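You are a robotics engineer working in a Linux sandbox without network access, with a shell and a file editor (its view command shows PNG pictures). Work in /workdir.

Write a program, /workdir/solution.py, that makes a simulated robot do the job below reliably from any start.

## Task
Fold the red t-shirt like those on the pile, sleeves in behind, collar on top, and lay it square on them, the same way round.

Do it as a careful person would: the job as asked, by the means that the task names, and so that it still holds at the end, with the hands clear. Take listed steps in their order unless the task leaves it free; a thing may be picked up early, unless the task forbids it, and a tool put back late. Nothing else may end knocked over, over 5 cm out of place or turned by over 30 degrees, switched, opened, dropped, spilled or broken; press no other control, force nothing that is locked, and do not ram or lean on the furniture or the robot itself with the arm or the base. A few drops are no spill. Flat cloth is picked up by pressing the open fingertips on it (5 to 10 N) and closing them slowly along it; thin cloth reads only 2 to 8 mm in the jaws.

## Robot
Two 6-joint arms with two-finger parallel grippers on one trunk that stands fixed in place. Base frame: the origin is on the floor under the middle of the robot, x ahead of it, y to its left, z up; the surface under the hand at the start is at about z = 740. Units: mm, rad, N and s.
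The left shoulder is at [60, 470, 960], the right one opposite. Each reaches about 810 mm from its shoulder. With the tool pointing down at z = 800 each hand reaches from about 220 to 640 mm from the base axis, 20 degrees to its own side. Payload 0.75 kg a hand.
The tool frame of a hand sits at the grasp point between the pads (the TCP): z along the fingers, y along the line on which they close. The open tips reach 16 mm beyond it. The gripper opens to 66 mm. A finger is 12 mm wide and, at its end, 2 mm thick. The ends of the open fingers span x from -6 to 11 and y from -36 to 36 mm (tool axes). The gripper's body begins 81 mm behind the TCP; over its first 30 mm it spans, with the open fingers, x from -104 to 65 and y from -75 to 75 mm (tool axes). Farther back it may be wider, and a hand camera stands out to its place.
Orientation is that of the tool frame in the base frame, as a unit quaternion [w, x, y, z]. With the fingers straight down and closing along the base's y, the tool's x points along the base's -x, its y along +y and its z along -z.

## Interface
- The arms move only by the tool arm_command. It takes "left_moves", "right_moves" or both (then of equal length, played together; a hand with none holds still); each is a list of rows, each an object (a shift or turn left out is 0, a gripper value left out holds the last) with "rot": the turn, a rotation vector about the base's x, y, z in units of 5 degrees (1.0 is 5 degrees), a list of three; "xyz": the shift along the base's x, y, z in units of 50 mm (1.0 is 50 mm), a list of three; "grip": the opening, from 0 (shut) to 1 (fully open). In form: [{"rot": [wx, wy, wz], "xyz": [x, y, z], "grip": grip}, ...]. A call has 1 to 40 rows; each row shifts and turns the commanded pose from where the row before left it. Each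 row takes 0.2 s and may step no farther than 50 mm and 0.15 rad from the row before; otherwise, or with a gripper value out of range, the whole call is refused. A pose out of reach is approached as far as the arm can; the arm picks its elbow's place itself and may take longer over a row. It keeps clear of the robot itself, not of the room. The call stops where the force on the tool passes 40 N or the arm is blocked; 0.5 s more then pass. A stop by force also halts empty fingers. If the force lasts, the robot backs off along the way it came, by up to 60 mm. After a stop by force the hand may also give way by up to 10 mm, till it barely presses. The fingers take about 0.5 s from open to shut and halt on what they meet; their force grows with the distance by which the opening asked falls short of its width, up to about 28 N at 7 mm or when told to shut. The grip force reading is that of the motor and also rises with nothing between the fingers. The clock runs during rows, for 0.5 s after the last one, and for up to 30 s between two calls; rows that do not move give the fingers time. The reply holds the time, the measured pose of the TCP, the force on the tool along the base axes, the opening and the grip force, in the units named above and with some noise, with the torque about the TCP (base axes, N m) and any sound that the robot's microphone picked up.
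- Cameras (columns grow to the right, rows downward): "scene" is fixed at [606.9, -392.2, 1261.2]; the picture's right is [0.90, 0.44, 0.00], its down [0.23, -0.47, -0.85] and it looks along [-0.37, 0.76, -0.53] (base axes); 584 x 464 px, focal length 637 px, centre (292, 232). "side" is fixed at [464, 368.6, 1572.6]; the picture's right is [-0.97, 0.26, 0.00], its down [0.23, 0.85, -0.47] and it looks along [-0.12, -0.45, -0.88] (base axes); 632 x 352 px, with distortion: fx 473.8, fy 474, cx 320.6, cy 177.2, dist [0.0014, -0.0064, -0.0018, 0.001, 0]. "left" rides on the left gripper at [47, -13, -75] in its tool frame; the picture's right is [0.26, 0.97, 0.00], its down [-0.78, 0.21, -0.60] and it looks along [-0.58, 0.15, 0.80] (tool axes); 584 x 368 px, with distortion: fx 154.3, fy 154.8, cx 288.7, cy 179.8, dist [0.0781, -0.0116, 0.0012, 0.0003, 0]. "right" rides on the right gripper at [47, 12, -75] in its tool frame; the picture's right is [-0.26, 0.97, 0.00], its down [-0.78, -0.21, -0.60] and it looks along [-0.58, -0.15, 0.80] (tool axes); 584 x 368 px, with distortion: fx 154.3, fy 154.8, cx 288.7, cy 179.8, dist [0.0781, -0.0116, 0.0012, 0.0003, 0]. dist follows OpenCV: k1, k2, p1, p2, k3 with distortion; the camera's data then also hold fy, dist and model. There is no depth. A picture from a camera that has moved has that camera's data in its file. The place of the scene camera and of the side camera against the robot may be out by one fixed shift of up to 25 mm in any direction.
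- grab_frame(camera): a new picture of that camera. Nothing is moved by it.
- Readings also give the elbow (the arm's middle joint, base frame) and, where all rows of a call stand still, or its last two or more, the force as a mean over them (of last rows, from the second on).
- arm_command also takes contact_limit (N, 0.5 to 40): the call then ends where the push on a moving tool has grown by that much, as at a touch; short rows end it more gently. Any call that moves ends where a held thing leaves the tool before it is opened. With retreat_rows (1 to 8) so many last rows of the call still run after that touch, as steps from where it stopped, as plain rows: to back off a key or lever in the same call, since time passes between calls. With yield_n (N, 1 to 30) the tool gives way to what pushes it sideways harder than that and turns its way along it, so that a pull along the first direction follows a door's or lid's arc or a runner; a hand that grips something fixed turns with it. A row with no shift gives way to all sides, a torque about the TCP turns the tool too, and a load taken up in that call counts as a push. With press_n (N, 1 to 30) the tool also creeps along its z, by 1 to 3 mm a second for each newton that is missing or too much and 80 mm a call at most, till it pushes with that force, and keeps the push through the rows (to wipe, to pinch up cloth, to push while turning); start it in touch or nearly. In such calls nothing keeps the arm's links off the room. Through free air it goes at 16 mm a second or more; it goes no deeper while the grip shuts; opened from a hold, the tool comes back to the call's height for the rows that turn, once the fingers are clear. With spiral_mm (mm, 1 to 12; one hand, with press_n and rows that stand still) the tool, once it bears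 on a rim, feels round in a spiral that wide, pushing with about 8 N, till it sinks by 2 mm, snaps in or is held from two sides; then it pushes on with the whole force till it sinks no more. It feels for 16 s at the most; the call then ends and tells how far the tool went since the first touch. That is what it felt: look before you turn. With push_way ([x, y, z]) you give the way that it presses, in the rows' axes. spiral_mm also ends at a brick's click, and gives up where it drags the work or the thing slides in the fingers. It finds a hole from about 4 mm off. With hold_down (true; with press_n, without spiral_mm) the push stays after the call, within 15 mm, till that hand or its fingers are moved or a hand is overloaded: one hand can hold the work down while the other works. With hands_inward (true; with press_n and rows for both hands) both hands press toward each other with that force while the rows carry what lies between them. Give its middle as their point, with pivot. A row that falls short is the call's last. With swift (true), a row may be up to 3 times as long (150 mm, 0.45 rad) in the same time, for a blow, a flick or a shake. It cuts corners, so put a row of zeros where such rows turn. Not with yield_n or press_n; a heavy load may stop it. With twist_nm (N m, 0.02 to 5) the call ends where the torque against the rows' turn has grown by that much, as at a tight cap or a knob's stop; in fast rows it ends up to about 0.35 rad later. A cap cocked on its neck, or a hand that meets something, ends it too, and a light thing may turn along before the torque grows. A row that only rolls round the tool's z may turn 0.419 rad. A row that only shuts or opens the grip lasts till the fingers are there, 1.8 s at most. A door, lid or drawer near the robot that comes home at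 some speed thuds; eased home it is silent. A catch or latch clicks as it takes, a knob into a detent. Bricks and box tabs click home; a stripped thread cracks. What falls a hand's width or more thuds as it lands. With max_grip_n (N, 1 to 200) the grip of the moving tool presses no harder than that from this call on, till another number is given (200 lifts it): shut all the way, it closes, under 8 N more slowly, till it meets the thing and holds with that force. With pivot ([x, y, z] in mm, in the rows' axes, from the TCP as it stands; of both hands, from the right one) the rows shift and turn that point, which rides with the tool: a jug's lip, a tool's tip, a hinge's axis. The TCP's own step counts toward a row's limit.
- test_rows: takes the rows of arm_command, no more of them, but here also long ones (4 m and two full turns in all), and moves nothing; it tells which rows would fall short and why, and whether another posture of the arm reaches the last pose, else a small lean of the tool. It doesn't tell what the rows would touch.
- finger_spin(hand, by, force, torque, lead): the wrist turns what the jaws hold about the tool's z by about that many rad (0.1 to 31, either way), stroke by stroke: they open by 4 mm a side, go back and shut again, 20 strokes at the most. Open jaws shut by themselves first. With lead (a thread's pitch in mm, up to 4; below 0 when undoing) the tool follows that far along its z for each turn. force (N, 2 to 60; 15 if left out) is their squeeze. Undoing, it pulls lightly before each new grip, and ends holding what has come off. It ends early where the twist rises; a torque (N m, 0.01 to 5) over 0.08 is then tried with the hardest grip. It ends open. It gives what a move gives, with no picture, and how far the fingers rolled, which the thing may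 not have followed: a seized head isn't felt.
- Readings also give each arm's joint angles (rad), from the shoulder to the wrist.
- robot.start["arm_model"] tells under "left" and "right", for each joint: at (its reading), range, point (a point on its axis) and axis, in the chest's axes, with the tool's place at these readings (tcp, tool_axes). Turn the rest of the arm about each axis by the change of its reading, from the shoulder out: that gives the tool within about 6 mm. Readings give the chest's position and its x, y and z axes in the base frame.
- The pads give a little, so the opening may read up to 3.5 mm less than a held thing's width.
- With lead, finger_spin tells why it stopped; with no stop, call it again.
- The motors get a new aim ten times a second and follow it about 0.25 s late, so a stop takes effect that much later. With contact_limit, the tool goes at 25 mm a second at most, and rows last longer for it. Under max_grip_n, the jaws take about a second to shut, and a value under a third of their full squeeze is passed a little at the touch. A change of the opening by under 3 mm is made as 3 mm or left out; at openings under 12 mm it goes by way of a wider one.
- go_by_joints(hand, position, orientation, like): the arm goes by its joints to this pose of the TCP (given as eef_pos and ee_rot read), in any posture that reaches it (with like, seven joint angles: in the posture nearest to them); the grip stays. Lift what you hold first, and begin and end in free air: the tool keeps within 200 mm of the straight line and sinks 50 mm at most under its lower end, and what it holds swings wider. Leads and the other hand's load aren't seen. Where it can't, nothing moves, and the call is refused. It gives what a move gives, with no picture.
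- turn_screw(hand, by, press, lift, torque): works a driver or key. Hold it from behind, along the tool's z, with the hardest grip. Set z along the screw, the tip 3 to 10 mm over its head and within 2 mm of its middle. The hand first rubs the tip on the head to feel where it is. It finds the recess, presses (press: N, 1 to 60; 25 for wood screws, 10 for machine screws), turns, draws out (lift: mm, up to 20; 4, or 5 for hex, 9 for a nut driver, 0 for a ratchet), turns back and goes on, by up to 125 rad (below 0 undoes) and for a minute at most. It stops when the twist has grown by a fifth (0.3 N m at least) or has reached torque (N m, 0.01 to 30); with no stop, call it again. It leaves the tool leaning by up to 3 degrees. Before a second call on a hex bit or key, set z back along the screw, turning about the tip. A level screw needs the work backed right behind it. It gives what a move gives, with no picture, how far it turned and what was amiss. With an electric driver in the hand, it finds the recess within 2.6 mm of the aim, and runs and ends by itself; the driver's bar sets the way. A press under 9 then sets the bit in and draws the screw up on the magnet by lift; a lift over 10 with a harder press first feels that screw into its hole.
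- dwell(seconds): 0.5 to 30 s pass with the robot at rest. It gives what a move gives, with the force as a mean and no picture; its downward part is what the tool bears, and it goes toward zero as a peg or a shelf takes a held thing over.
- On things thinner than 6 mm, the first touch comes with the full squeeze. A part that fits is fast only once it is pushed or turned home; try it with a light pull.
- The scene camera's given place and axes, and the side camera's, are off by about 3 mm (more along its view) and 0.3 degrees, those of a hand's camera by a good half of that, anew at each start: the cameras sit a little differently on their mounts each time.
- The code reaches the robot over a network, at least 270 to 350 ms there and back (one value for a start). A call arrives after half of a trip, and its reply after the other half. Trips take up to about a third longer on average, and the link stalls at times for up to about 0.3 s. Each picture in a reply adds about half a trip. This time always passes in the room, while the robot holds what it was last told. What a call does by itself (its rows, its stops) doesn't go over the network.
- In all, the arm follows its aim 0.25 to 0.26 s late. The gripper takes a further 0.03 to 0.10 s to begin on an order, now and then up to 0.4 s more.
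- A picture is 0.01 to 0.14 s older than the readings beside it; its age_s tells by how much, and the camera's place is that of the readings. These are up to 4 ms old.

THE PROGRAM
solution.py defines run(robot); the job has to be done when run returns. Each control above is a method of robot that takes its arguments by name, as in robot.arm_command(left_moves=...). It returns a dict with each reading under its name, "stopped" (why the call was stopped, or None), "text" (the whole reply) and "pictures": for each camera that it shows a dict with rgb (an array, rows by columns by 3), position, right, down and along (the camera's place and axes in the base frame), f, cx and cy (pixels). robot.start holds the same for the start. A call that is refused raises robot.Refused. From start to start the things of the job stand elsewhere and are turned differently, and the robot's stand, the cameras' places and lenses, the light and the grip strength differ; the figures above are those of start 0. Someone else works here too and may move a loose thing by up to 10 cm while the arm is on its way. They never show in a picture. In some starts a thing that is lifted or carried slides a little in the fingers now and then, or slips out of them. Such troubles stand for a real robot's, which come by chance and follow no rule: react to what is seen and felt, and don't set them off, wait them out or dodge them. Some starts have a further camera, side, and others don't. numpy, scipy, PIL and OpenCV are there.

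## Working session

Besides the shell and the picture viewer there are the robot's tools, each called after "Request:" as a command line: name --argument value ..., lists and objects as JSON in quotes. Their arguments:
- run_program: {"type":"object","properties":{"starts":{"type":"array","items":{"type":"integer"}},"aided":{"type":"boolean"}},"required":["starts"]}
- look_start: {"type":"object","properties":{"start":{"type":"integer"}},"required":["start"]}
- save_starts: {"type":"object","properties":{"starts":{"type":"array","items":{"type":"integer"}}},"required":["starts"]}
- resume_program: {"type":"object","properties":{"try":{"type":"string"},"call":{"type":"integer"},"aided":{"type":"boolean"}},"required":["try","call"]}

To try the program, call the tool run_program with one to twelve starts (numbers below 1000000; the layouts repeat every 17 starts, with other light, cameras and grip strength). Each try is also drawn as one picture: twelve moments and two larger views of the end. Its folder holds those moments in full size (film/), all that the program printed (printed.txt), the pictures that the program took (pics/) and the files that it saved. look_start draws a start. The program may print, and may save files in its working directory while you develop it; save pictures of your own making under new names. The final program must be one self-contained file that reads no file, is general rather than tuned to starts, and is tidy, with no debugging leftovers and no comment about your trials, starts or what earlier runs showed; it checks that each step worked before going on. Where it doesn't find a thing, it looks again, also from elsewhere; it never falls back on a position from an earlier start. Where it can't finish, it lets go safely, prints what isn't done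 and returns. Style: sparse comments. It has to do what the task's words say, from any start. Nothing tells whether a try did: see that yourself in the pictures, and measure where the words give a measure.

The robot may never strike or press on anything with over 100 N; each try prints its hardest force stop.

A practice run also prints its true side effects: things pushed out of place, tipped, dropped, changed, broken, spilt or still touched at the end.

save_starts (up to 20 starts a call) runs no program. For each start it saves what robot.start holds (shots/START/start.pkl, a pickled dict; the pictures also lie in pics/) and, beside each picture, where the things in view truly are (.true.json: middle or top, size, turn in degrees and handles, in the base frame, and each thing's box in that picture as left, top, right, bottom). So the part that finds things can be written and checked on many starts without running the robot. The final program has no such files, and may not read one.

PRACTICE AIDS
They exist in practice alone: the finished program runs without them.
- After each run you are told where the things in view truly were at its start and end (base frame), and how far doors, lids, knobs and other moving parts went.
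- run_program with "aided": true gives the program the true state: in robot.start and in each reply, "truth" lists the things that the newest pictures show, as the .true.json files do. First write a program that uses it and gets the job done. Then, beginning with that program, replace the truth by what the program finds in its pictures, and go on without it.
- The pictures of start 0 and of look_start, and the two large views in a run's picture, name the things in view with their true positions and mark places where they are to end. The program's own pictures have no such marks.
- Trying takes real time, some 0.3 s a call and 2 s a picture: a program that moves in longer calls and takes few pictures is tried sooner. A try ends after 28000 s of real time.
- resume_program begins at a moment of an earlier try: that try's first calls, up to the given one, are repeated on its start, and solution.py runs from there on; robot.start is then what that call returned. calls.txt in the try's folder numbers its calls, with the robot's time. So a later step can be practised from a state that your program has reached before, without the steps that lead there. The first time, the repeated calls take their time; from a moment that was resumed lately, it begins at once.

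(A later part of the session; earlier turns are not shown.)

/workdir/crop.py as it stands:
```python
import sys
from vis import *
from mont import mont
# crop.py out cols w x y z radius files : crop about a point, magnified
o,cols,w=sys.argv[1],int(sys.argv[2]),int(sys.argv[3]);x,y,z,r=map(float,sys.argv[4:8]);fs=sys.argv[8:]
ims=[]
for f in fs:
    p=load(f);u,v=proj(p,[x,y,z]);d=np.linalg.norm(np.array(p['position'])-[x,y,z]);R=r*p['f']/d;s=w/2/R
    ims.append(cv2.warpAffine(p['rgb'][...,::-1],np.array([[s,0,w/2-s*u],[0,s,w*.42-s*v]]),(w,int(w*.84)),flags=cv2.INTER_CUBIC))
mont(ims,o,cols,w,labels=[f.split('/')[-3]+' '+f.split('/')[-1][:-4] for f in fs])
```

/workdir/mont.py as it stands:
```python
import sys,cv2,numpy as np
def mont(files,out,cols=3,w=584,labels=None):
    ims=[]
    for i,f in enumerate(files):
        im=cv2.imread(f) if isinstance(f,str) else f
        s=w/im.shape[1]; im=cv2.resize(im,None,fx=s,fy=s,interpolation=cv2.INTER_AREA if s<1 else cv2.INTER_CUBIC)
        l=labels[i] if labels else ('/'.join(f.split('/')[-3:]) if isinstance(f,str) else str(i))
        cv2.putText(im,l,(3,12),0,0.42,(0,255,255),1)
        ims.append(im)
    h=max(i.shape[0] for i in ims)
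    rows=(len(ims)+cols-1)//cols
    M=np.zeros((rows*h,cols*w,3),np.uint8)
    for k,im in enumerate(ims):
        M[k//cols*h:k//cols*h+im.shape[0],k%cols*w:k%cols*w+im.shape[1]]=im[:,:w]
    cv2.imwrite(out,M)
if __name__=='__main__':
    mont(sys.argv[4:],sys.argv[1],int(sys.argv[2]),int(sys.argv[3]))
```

View /workdir/v/a.png

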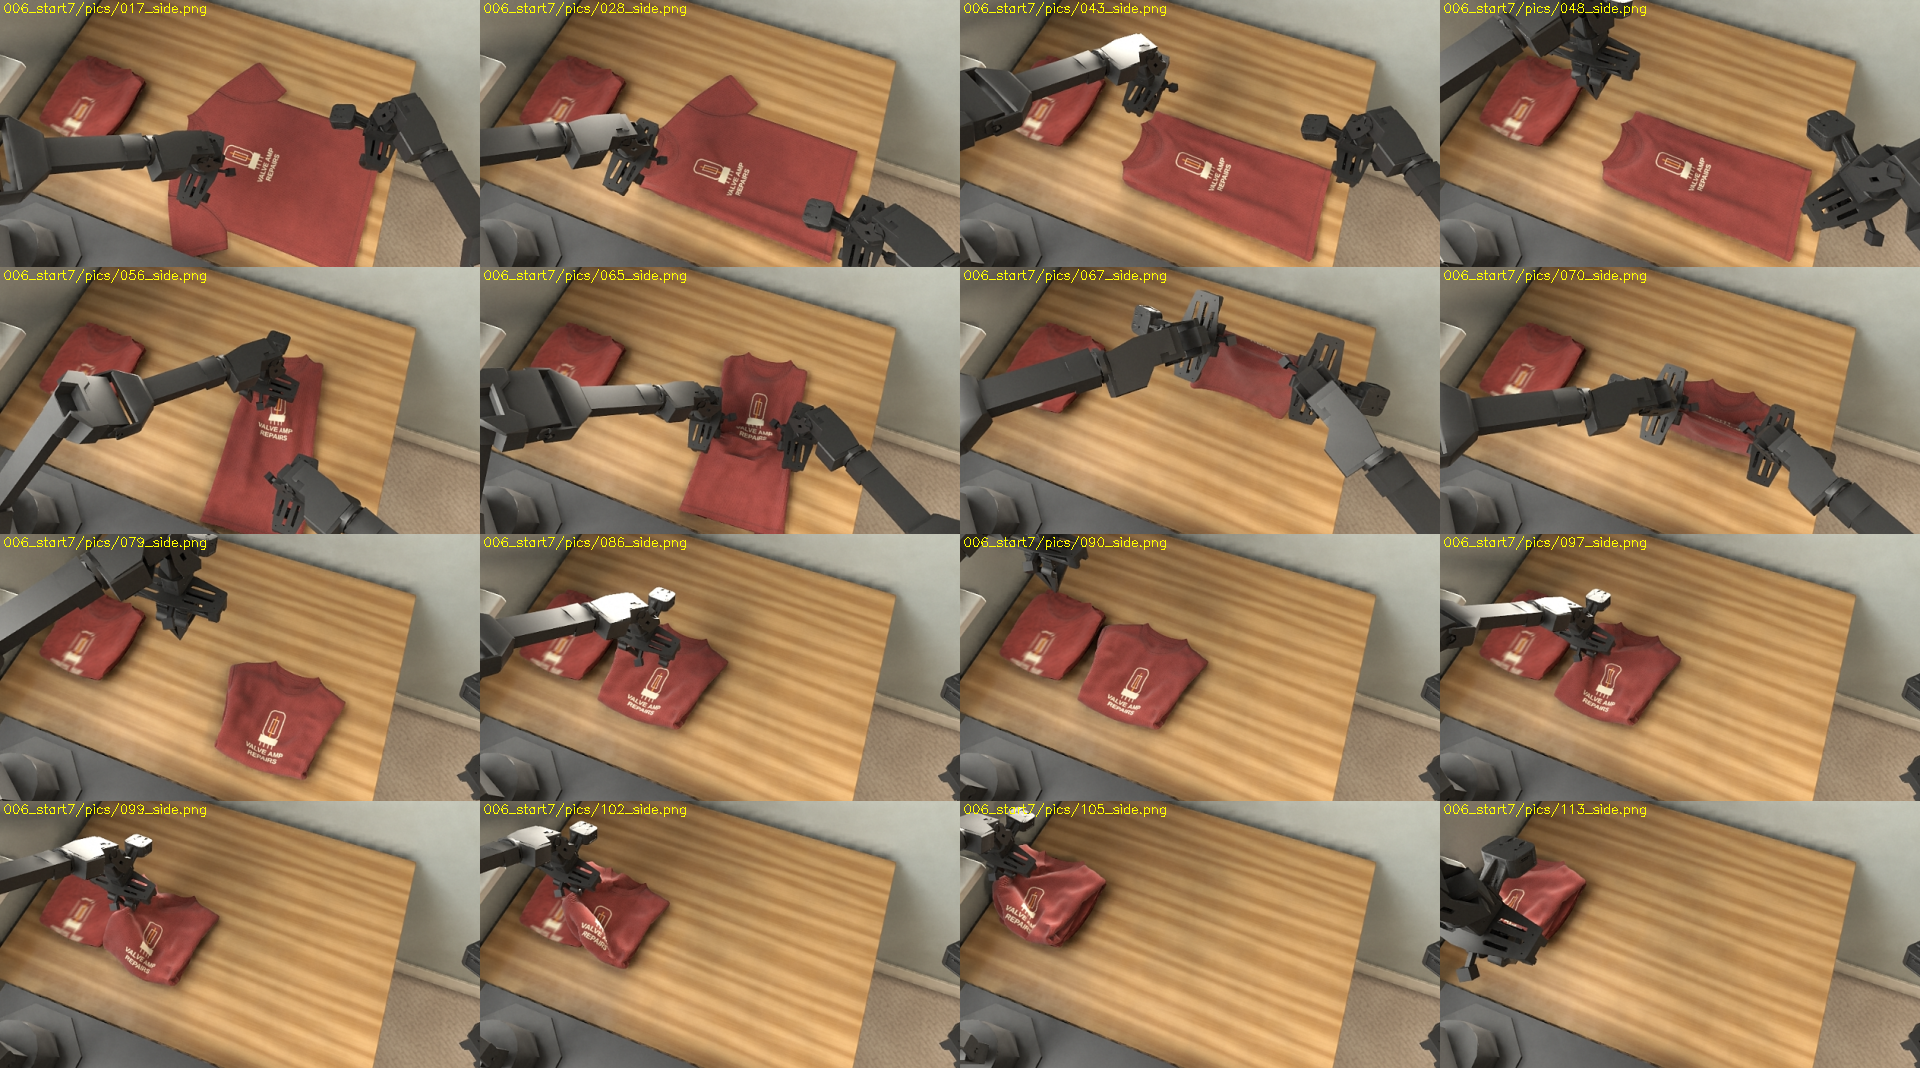

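View /workdir/v/b.png

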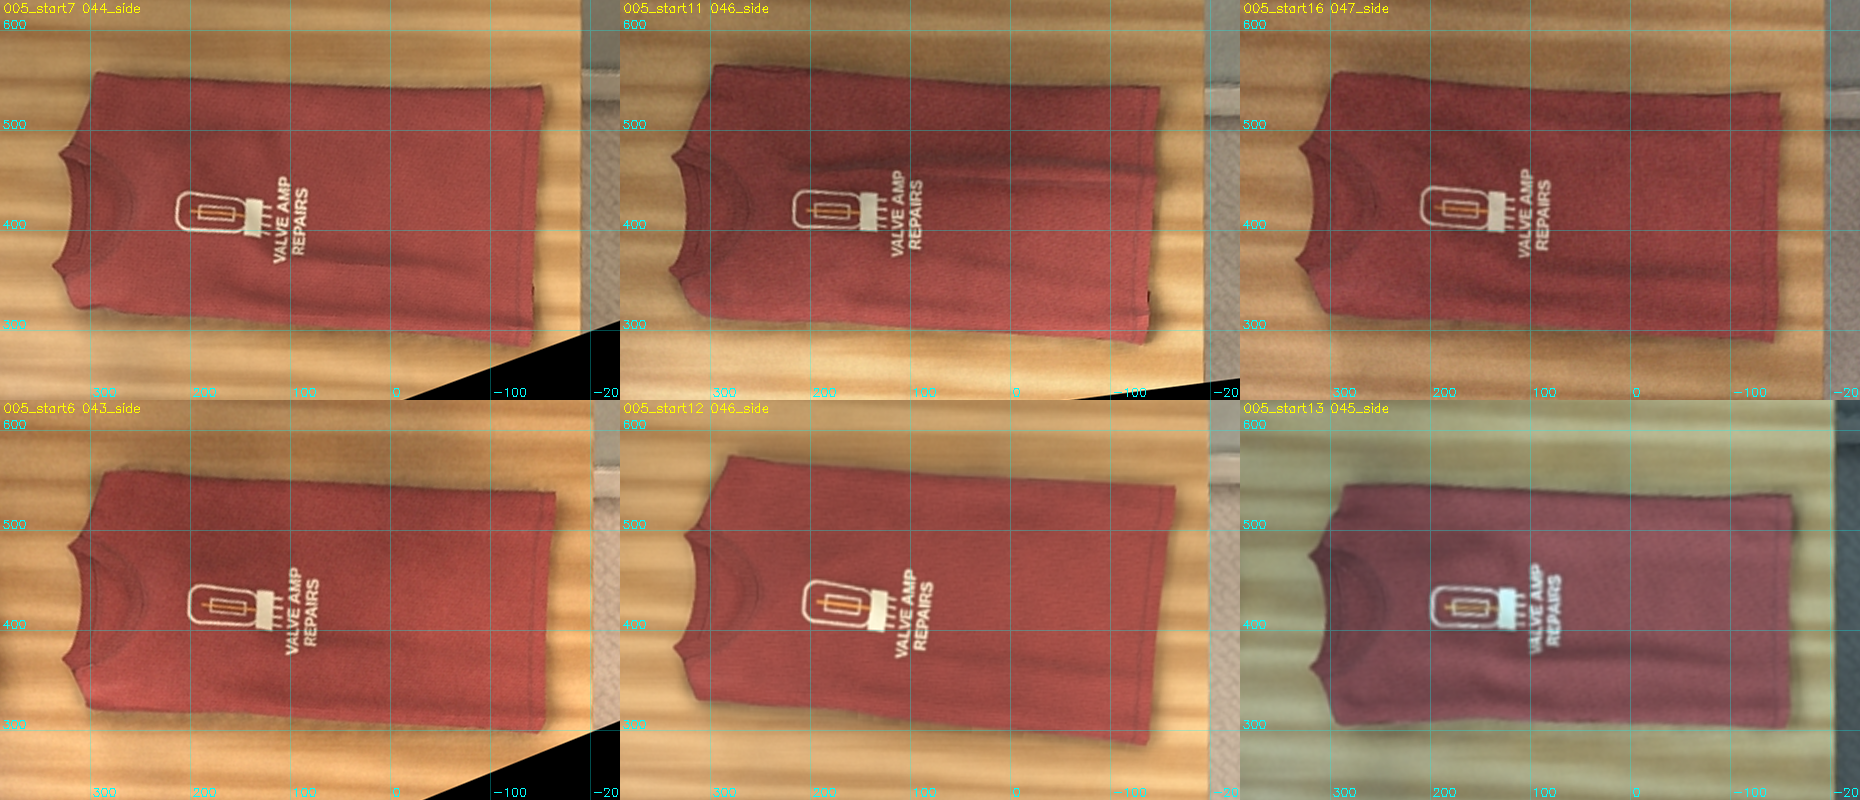

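View /workdir/v/c.png

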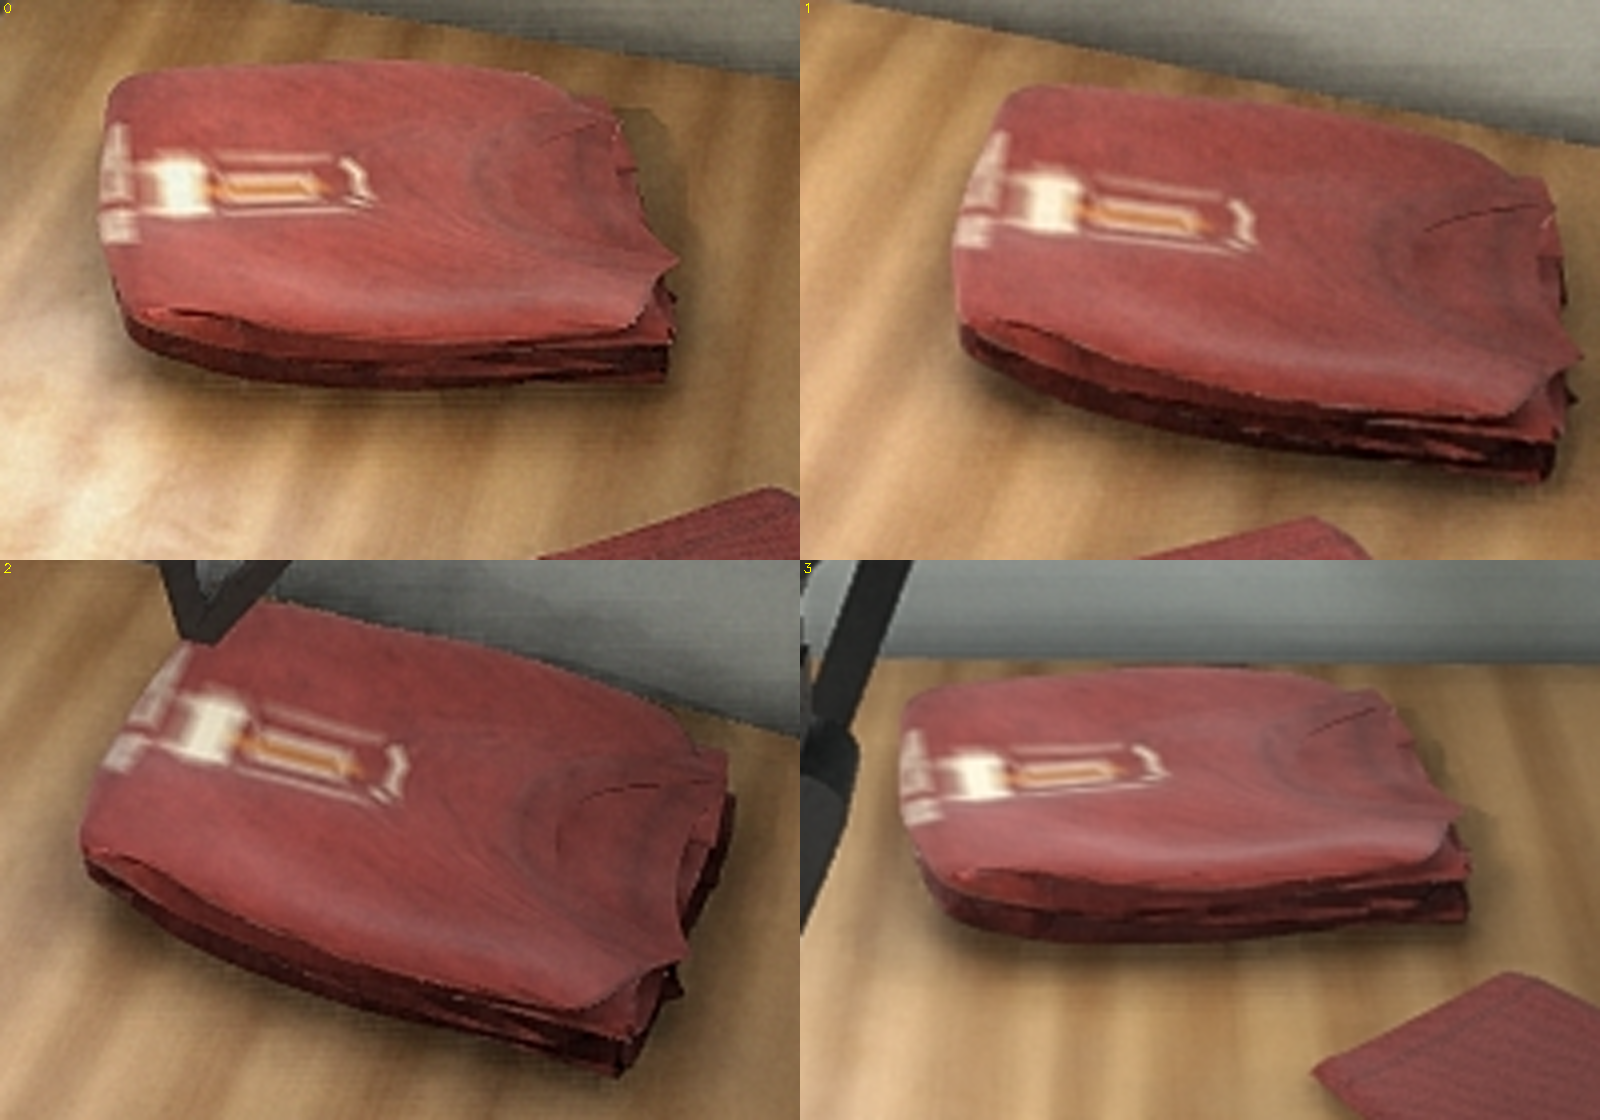

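```bash
cd /workdir && cat > pk <<'E'
#!/usr/bin/env python3
# pk run starts cam idxs  -> file names
import sys,glob
run,starts,cam,idx=sys.argv[1:5]
for s in starts.split(','):
    fs=sorted(glob.glob(f'runs/{int(run):03d}_start{s}/pics/*_{cam}.png'))
    for i in (range(len(fs)) if idx=='all' else map(int,idx.split(','))):
        if -len(fs)<=i<len(fs): print(fs[i])
E
chmod +x pk; rm v/a.png v/b.png v/c.png
python3 crop.py v/a.png 3 560 430 70 760 230 $(./pk 6 7,11,16,6,10,15 side -8); python3 crop.py v/b.png 6 330 450 480 790 290 $(./pk 6 11,16,6,10,15 side -6,-5,-4,-3,-2,-1);  python3 mont.py v/c.png 3 600 $(./pk 6 7,11,16,6,10,15 left -1)
```

```text
(no output)
```

View /workdir/v/a.png

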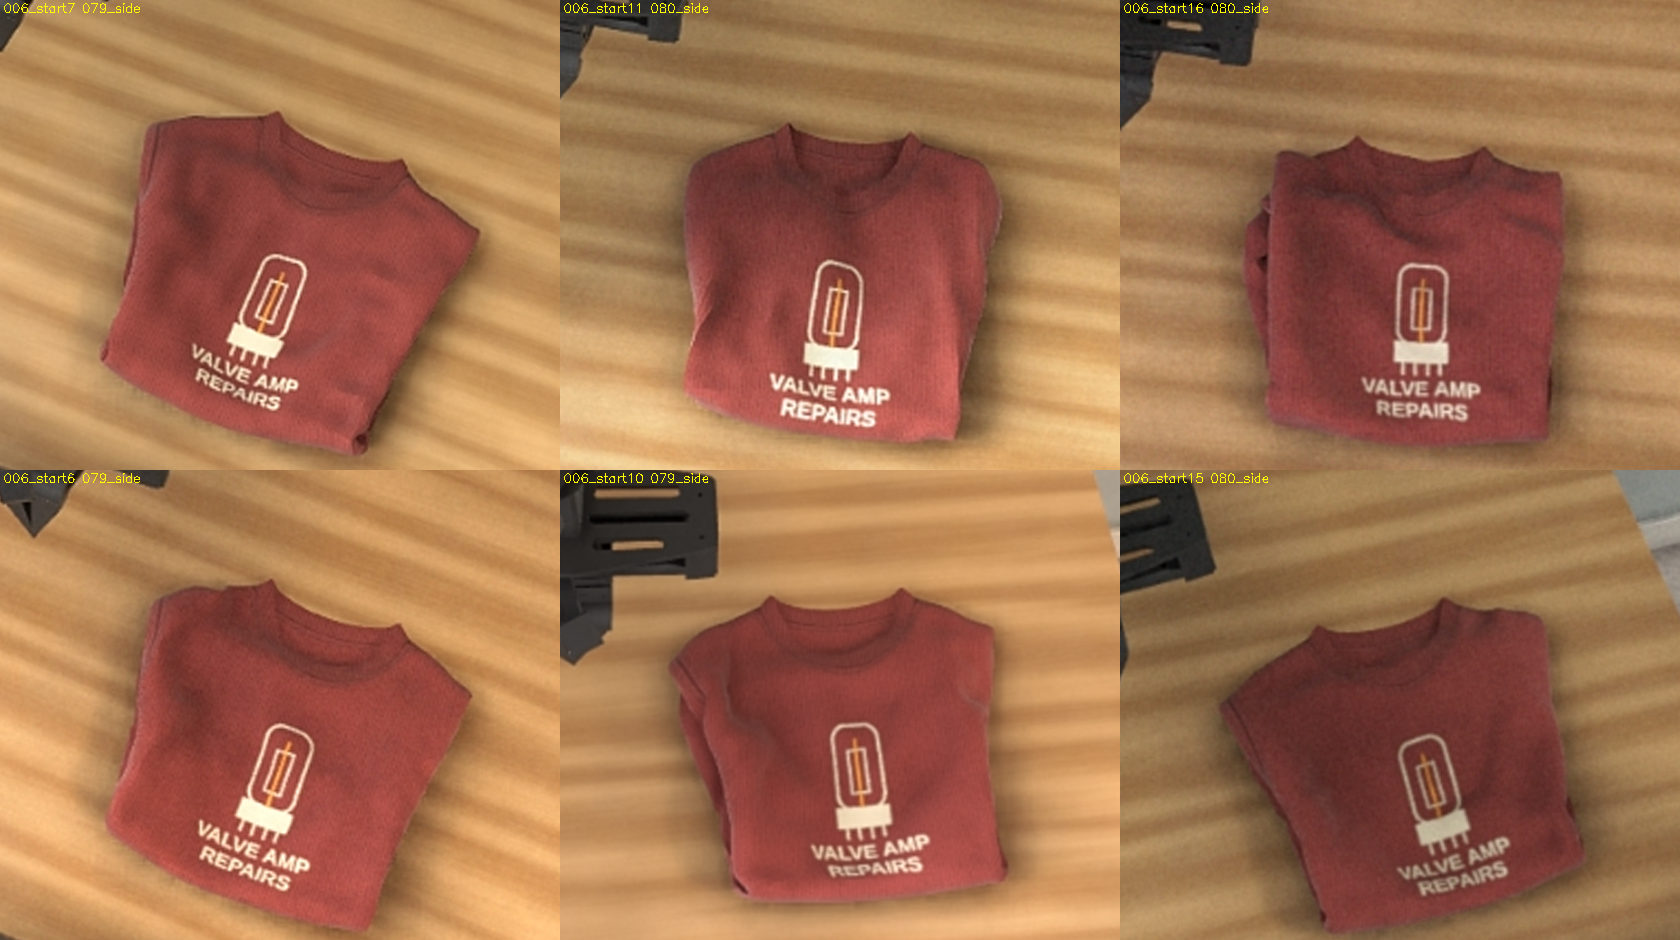

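View /workdir/v/b.png

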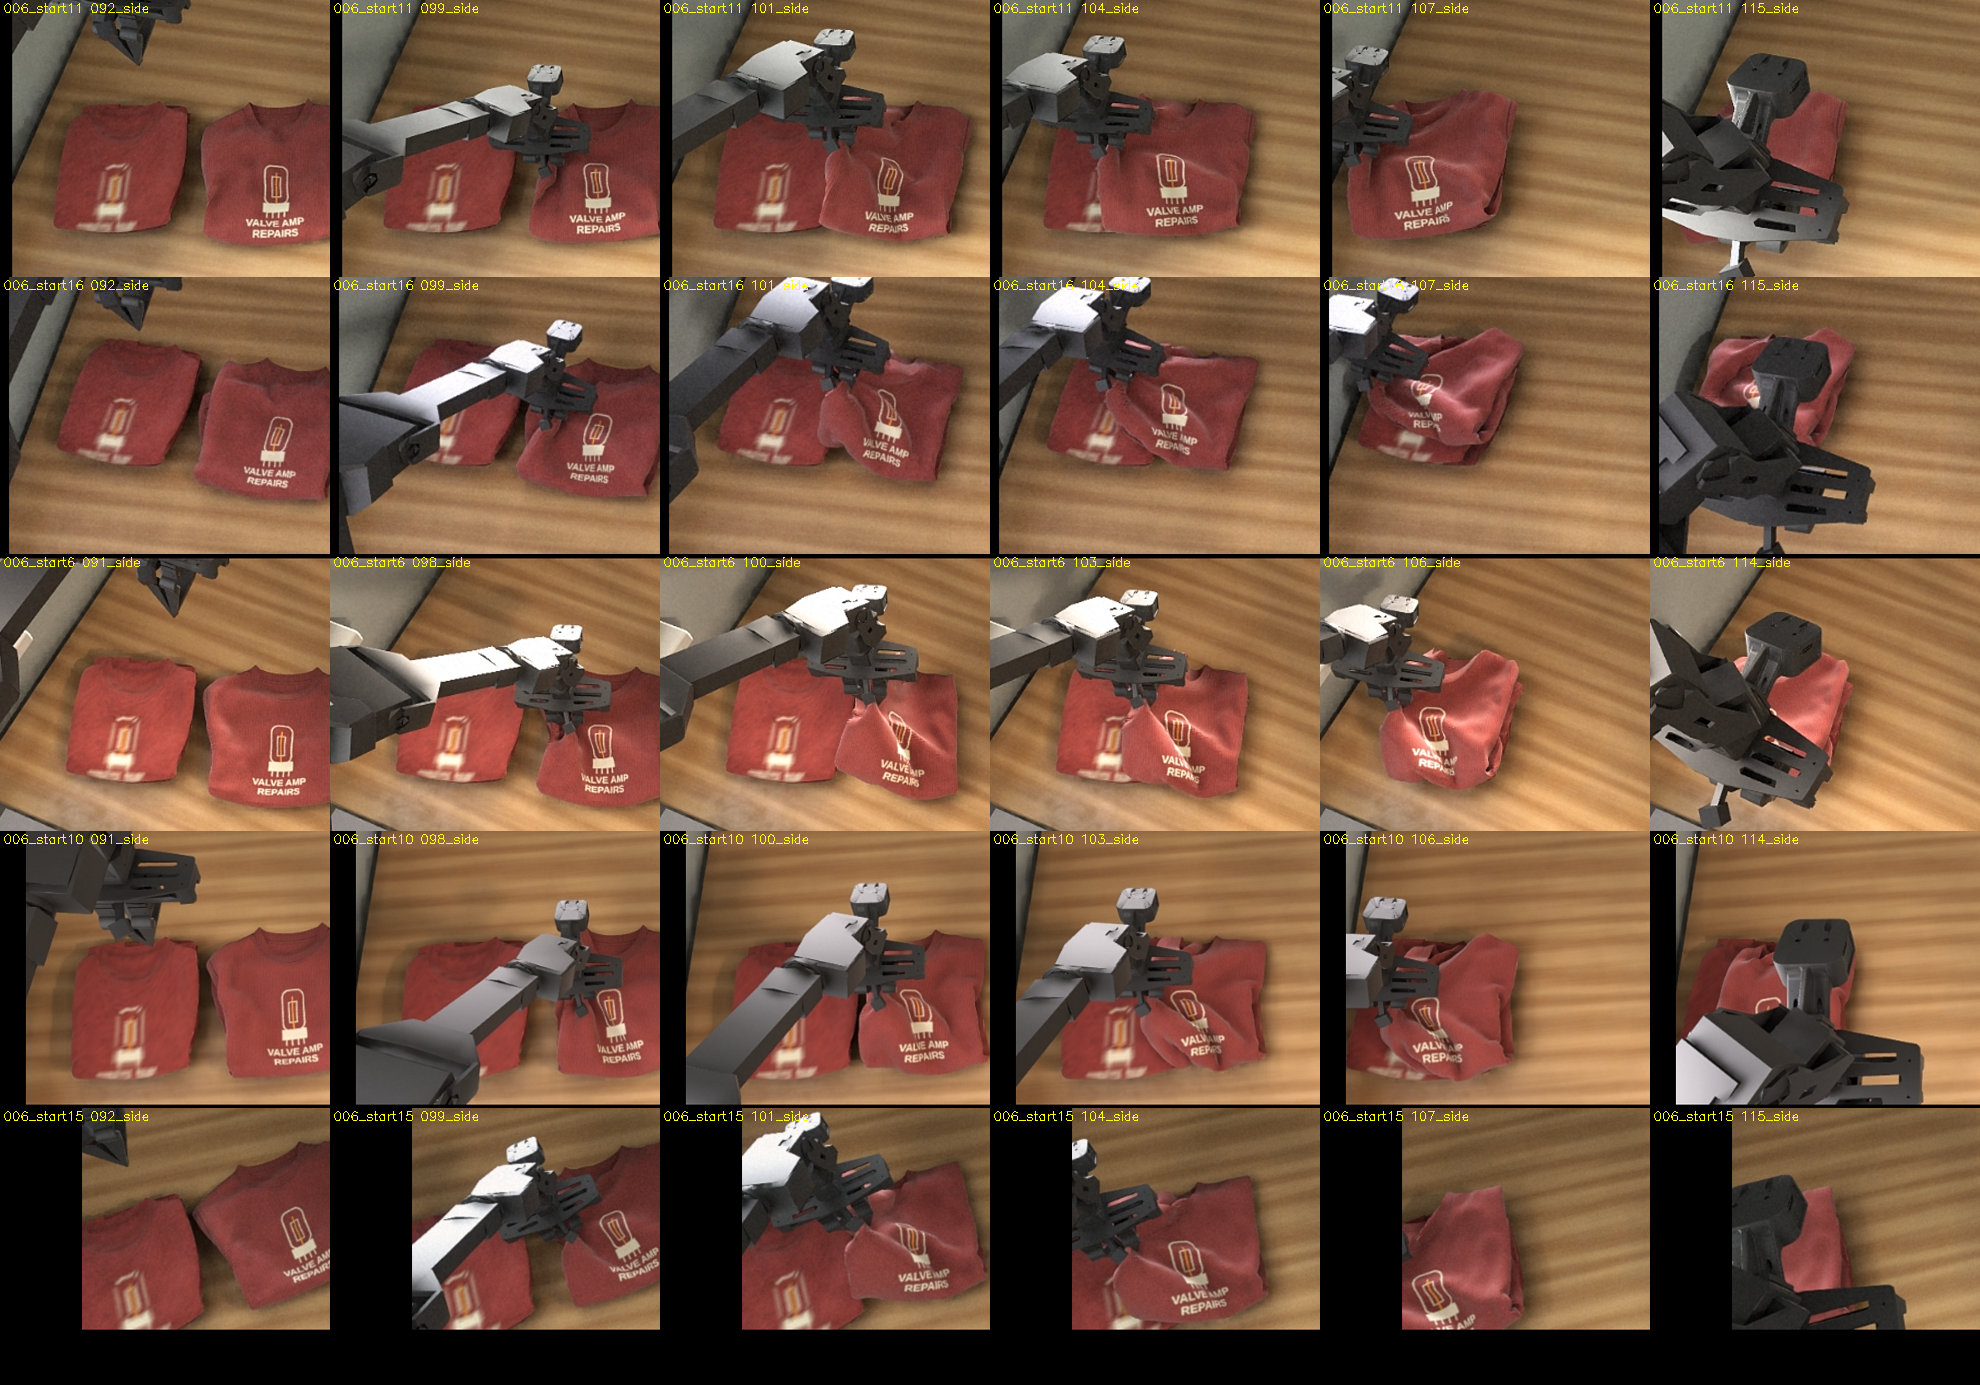

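View /workdir/v/c.png

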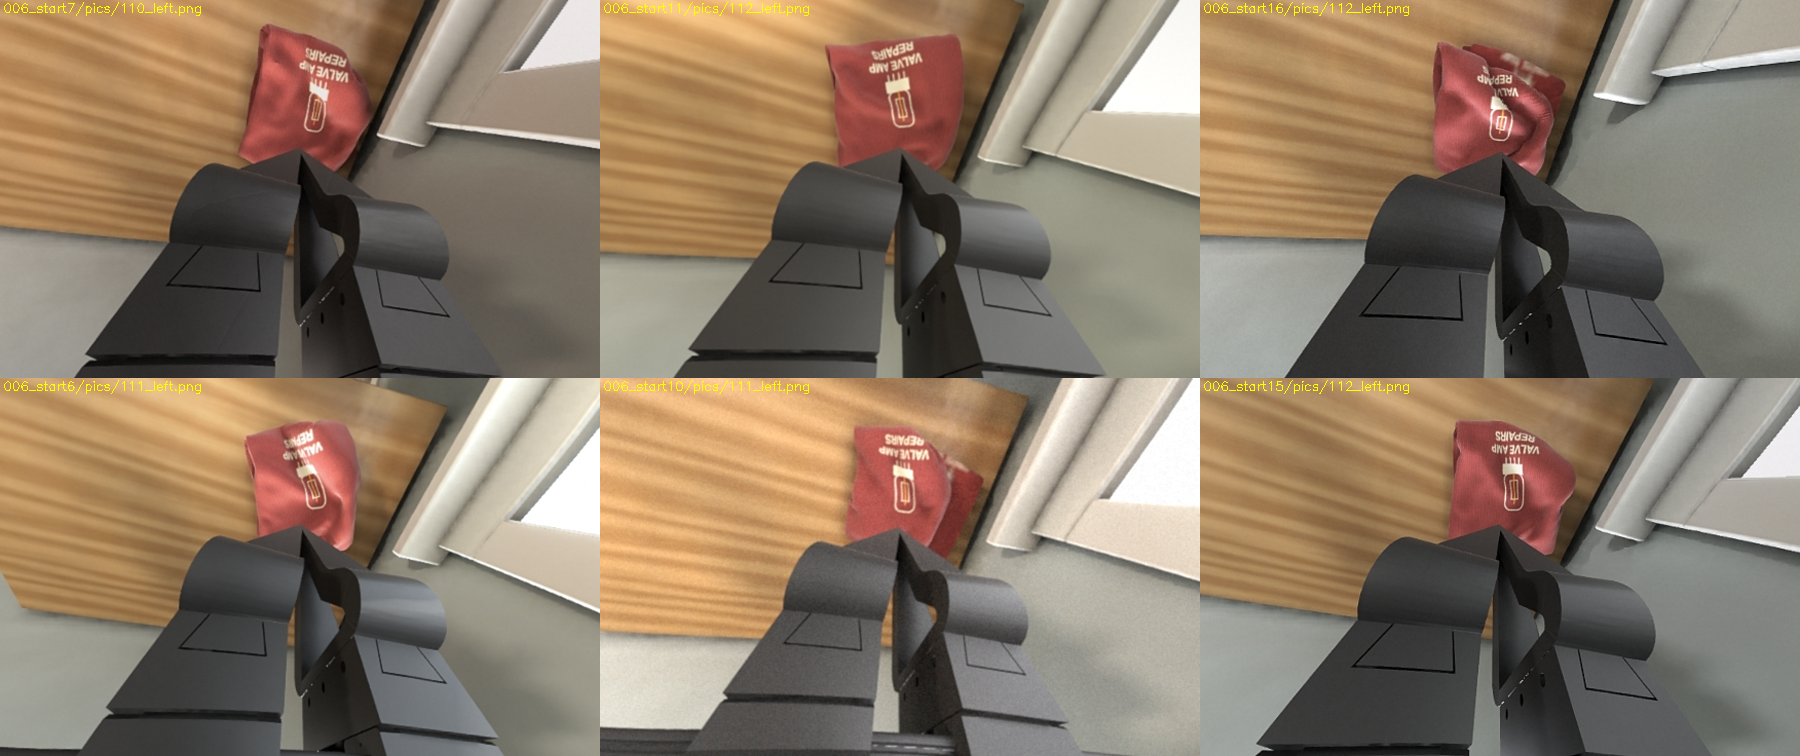

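```bash
cd /workdir && tail -42 runs/006_start11/log.txt | grep -v '^      r' | cut -c1-330; for s in 7 16 6 10 15; do echo == $s; grep -A2 -E '^(close|lift)' runs/006_start$s/log.txt | grep -v '^--' | tail -12 | cut -c1-140| awk '{printf "%s %s %s | ", $1,$(NF-1),$NF} END{print ""}'; grep truth runs/006_start$s/log.txt | tail -1 | cut -c1-400; done
```

```text
   truth {'centre': [438.0, 295.0, 753.0], 'corners': [[314.0, 381.0, 766.0], [345.0, 176.0, 758.0], [567.0, 196.0, 760.0], [514.0, 437.0, 746.0]], 'top_z': 786.0, 'own_corners': [[501.0, 391.0, 746.0], [546.0, 252.0, 751.0], [528.0, 288.0, 748.0], [483.0, 319.0, 756.0]], 'lies_open': 0.33, 'neck': [571.0, 317.0, 742.0]}
look       t=125.0 real=814 
      l [ 461.   426.  1048.5] err [ 0.6  0.2 -1.5] rot [-0.1  0.6  0.2] F [-3.2, -1.0, -2.4] w 0.0 22.4
   truth {'centre': [438.0, 295.0, 753.0], 'corners': [[314.0, 381.0, 766.0], [345.0, 176.0, 758.0], [567.0, 196.0, 760.0], [514.0, 437.0, 746.0]], 'top_z': 786.0, 'own_corners': [[501.0, 391.0, 746.0], [546.0, 252.0, 751.0], [528.0, 288.0, 748.0], [483.0, 319.0, 756.0]], 'lies_open': 0.33, 'neck': [571.0, 317.0, 742.0]}
   truth {'centre': [438.0, 295.0, 753.0], 'corners': [[314.0, 381.0, 766.0], [345.0, 176.0, 758.0], [567.0, 196.0, 760.0], [514.0, 437.0, 746.0]], 'top_z': 786.0, 'own_corners': [[501.0, 391.0, 746.0], [546.0, 252.0, 751.0], [528.0, 288.0, 748.0], [483.0, 319.0, 756.0]], 'lies_open': 0.33, 'neck': [571.0, 317.0, 742.0]}
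move       t=128.7 real=820 
      l [448.2 393.7 836.7] err [-0.3  3.9 11.7] rot [-0.2 -0.8  0.1] F [1.7, 0.6, 1.9] w 56.0 0.1
press      t=130.4 real=827 
      l [447.8 392.3 763.2] err [-0.7  2.5 13.2] rot [-0.1 -1.2  0.1] F [-0.2, 1.2, 7.7] w 55.8 0.1
close      t=134.1 real=892 
      l [448.6 390.6 761.6] err [ 0.1  0.8 12.6] rot [-0.1 -1.5  0.1] F [0.8, -1.2, 9.6] w 9.4 28.8
   truth {'centre': [439.0, 303.0, 753.0], 'corners': [[316.0, 390.0, 766.0], [347.0, 187.0, 768.0], [556.0, 184.0, 743.0], [507.0, 431.0, 753.0]], 'top_z': 784.0, 'own_corners': [[503.0, 400.0, 750.0], [546.0, 258.0, 751.0], [526.0, 294.0, 749.0], [484.0, 334.0, 755.0]], 'lies_open': 0.31, 'neck': [569.0, 329.0, 742.0]}
lift       t=137.4 real=937 
      l [435.9 421.2 860.1] err [-7.6  1.8 -7.9] rot [ 0.2  1.3 -0. ] F [-0.5, -0.7, -4.3] w 9.4 28.8
   truth {'centre': [430.0, 360.0, 785.0], 'corners': [[314.0, 440.0, 820.0], [337.0, 255.0, 759.0], [549.0, 254.0, 744.0], [542.0, 429.0, 812.0]], 'top_z': 876.0, 'own_corners': [[490.0, 432.0, 845.0], [539.0, 328.0, 753.0], [520.0, 362.0, 760.0], [473.0, 390.0, 796.0]], 'lies_open': 0.26, 'neck': [547.0, 401.0, 772.0]}
drag       t=140.6 real=976 
      l [424.5 519.4 843.6] err [-2.5  1.4  9.6] rot [-0.4 -0.9  0.2] F [0.9, -0.7, 2.1] w 9.4 28.5
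   truth {'centre': [424.0, 440.0, 784.0], 'corners': [[300.0, 509.0, 806.0], [342.0, 321.0, 761.0], [550.0, 339.0, 744.0], [473.0, 570.0, 836.0]], 'top_z': 860.0, 'own_corners': [[479.0, 530.0, 830.0], [535.0, 412.0, 753.0], [514.0, 443.0, 764.0], [465.0, 475.0, 796.0]], 'lies_open': 0.28, 'neck': [546.0, 485.0, 774.0]}
drag       t=144.1 real=1013 
      l [399.8 643.  828.8] err [-6.  -1.5  6.8] rot [-0.9 -0.1 -0.2] F [-3.2, -1.9, 1.7] w 9.2 28.5
   truth {'centre': [403.0, 555.0, 799.0], 'corners': [[274.0, 625.0, 803.0], [332.0, 426.0, 804.0], [534.0, 449.0, 790.0], [452.0, 692.0, 827.0]], 'top_z': 848.0, 'own_corners': [[456.0, 654.0, 816.0], [518.0, 518.0, 792.0], [494.0, 553.0, 788.0], [441.0, 597.0, 792.0]], 'lies_open': 0.3, 'neck': [525.0, 596.0, 783.0]}
open       t=146.7 real=1038 
      l [401.4 644.8 829.1] err [-4.4  0.3  6.1] rot [-0.5 -0.5 -0.1] F [-2.9, -0.8, -0.4] w 26.3 0.1
up         t=148.4 real=1049 
      l [399.7 644.3 897.7] err [-6.1 -0.2 -5.3] rot [-1.   1.3 -0.3] F [0.5, -0.1, -3.9] w 26.3 0.0
look       t=150.5 real=1056 
      l [ 416.2  536.8 1050.9] err [-0.8  4.8  0.9] rot [-0.4  0.2  0.3] F [-4.0, -1.7, -2.4] w 0.0 23.2
   truth {'centre': [403.0, 558.0, 792.0], 'corners': [[266.0, 624.0, 787.0], [331.0, 426.0, 802.0], [534.0, 448.0, 789.0], [458.0, 698.0, 756.0]], 'top_z': 824.0, 'own_corners': [[454.0, 663.0, 783.0], [518.0, 518.0, 792.0], [495.0, 553.0, 788.0], [443.0, 596.0, 793.0]], 'lies_open': 0.33, 'neck': [526.0, 597.0, 783.0]}
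away       t=153.4 real=1059 
      l [ 230.9  330.9 1105. ] err [0.9 0.9 5. ] rot [ 0.2 -0.1  0.1] F [2.7, -2.4, 0.8] w 0.0 23.6
   truth {'centre': [403.0, 558.0, 792.0], 'corners': [[266.0, 624.0, 787.0], [331.0, 426.0, 802.0], [534.0, 448.0, 789.0], [458.0, 698.0, 756.0]], 'top_z': 824.0, 'own_corners': [[454.0, 663.0, 783.0], [518.0, 518.0, 792.0], [495.0, 553.0, 788.0], [443.0, 596.0, 793.0]], 'lies_open': 0.33, 'neck': [526.0, 597.0, 783.0]}
== 7
close t=96.5 real=594 | l 7.0 8.8 | r 8.2 3.8 | lift t=100.9 real=657 | l 6.6 7.4 | r 5.1 32.3 | close t=138.1 real=890 | l 10.1 31.2 | r 0.0 25.8 | lift t=141.1 real=932 | l 9.8 31.1 | r 0.0 25.5 | 
   truth {'centre': [434.0, 600.0, 792.0], 'corners': [[334.0, 486.0, 806.0], [538.0, 459.0, 784.0], [575.0, 662.0, 782.0], [381.0, 698.0, 795.0]], 'top_z': 836.0, 'own_corners': [[495.0, 693.0, 756.0], [528.0, 529.0, 786.0], [519.0, 587.0, 782.0], [506.0, 649.0, 784.0]], 'lies_open': 0.31, 'neck': [560.0, 604.0, 783.0]}
== 16
close t=94.9 real=598 | l 3.6 28.1 | r 5.0 21.1 | lift t=99.5 real=663 | l 3.6 27.6 | r 4.8 19.6 | close t=139.9 real=896 | l 7.0 30.3 | r 0.0 24.7 | lift t=143.7 real=947 | l 6.6 31.3 | r 0.0 24.0 | 
   truth {'centre': [505.0, 561.0, 800.0], 'corners': [[449.0, 667.0, 805.0], [403.0, 465.0, 809.0], [612.0, 453.0, 773.0], [602.0, 681.0, 789.0]], 'top_z': 839.0, 'own_corners': [[544.0, 580.0, 794.0], [592.0, 519.0, 786.0], [570.0, 573.0, 782.0], [565.0, 630.0, 793.0]], 'lies_open': 0.26, 'neck': [612.0, 556.0, 787.0]}
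== 6
close t=89.1 real=506 | l 6.6 7.8 | r 8.8 7.8 | lift t=93.2 real=550 | l 5.9 4.8 | r 8.0 6.4 | close t=129.8 real=763 | l 8.4 33.1 | r 0.0 25.4 | lift t=132.9 real=797 | l 8.4 33.4 | r 0.0 25.7 | 
   truth {'centre': [381.0, 534.0, 798.0], 'corners': [[260.0, 566.0, 789.0], [318.0, 408.0, 814.0], [528.0, 472.0, 798.0], [468.0, 649.0, 789.0]], 'top_z': 834.0, 'own_corners': [[442.0, 600.0, 790.0], [500.0, 472.0, 785.0], [439.0, 570.0, 788.0], [421.0, 596.0, 800.0]], 'lies_open': 0.27, 'neck': [496.0, 580.0, 783.0]}
== 10
close t=89.0 real=541 | l 7.8 5.0 | r 7.6 4.4 | lift t=93.2 real=606 | l 4.6 30.7 | r 3.8 29.1 | close t=129.8 real=885 | l 7.0 20.3 | r 0.0 23.1 | lift t=132.8 real=918 | l 6.9 19.6 | r 0.0 23.2 | 
   truth {'centre': [393.0, 532.0, 793.0], 'corners': [[293.0, 439.0, 769.0], [498.0, 429.0, 751.0], [512.0, 609.0, 783.0], [326.0, 612.0, 795.0]], 'top_z': 838.0, 'own_corners': [[463.0, 568.0, 786.0], [487.0, 480.0, 789.0], [463.0, 538.0, 791.0], [458.0, 576.0, 799.0]], 'lies_open': 0.23, 'neck': [503.0, 540.0, 783.0]}
== 15
close t=92.9 real=520 | l 8.5 6.1 | r 8.8 4.9 | lift t=97.3 real=569 | l 7.8 3.7 | r 4.8 26.3 | close t=136.5 real=848 | l 9.9 29.3 | r 0.0 23.5 | lift t=139.9 real=895 | l 9.5 27.8 | r 0.0 23.8 | 
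   truth {'centre': [431.0, 557.0, 796.0], 'corners': [[344.0, 639.0, 803.0], [345.0, 433.0, 795.0], [563.0, 450.0, 799.0], [513.0, 685.0, 792.0]], 'top_z': 837.0, 'own_corners': [[497.0, 657.0, 788.0], [535.0, 517.0, 786.0], [514.0, 565.0, 786.0], [497.0, 612.0, 787.0]], 'lies_open': 0.29, 'neck': [539.0, 564.0, 783.0]}
```

```bash
cd /workdir && python3 mont.py v/a.png 3 600 $(./pk 6 7,11,16,6,10,15 left -2); python3 mont.py v/b.png 6 330 $(./pk 6 11,16,6,10,15 scene -8,-5,-4,-3,-2,-1)
```

```text
(no output)
```

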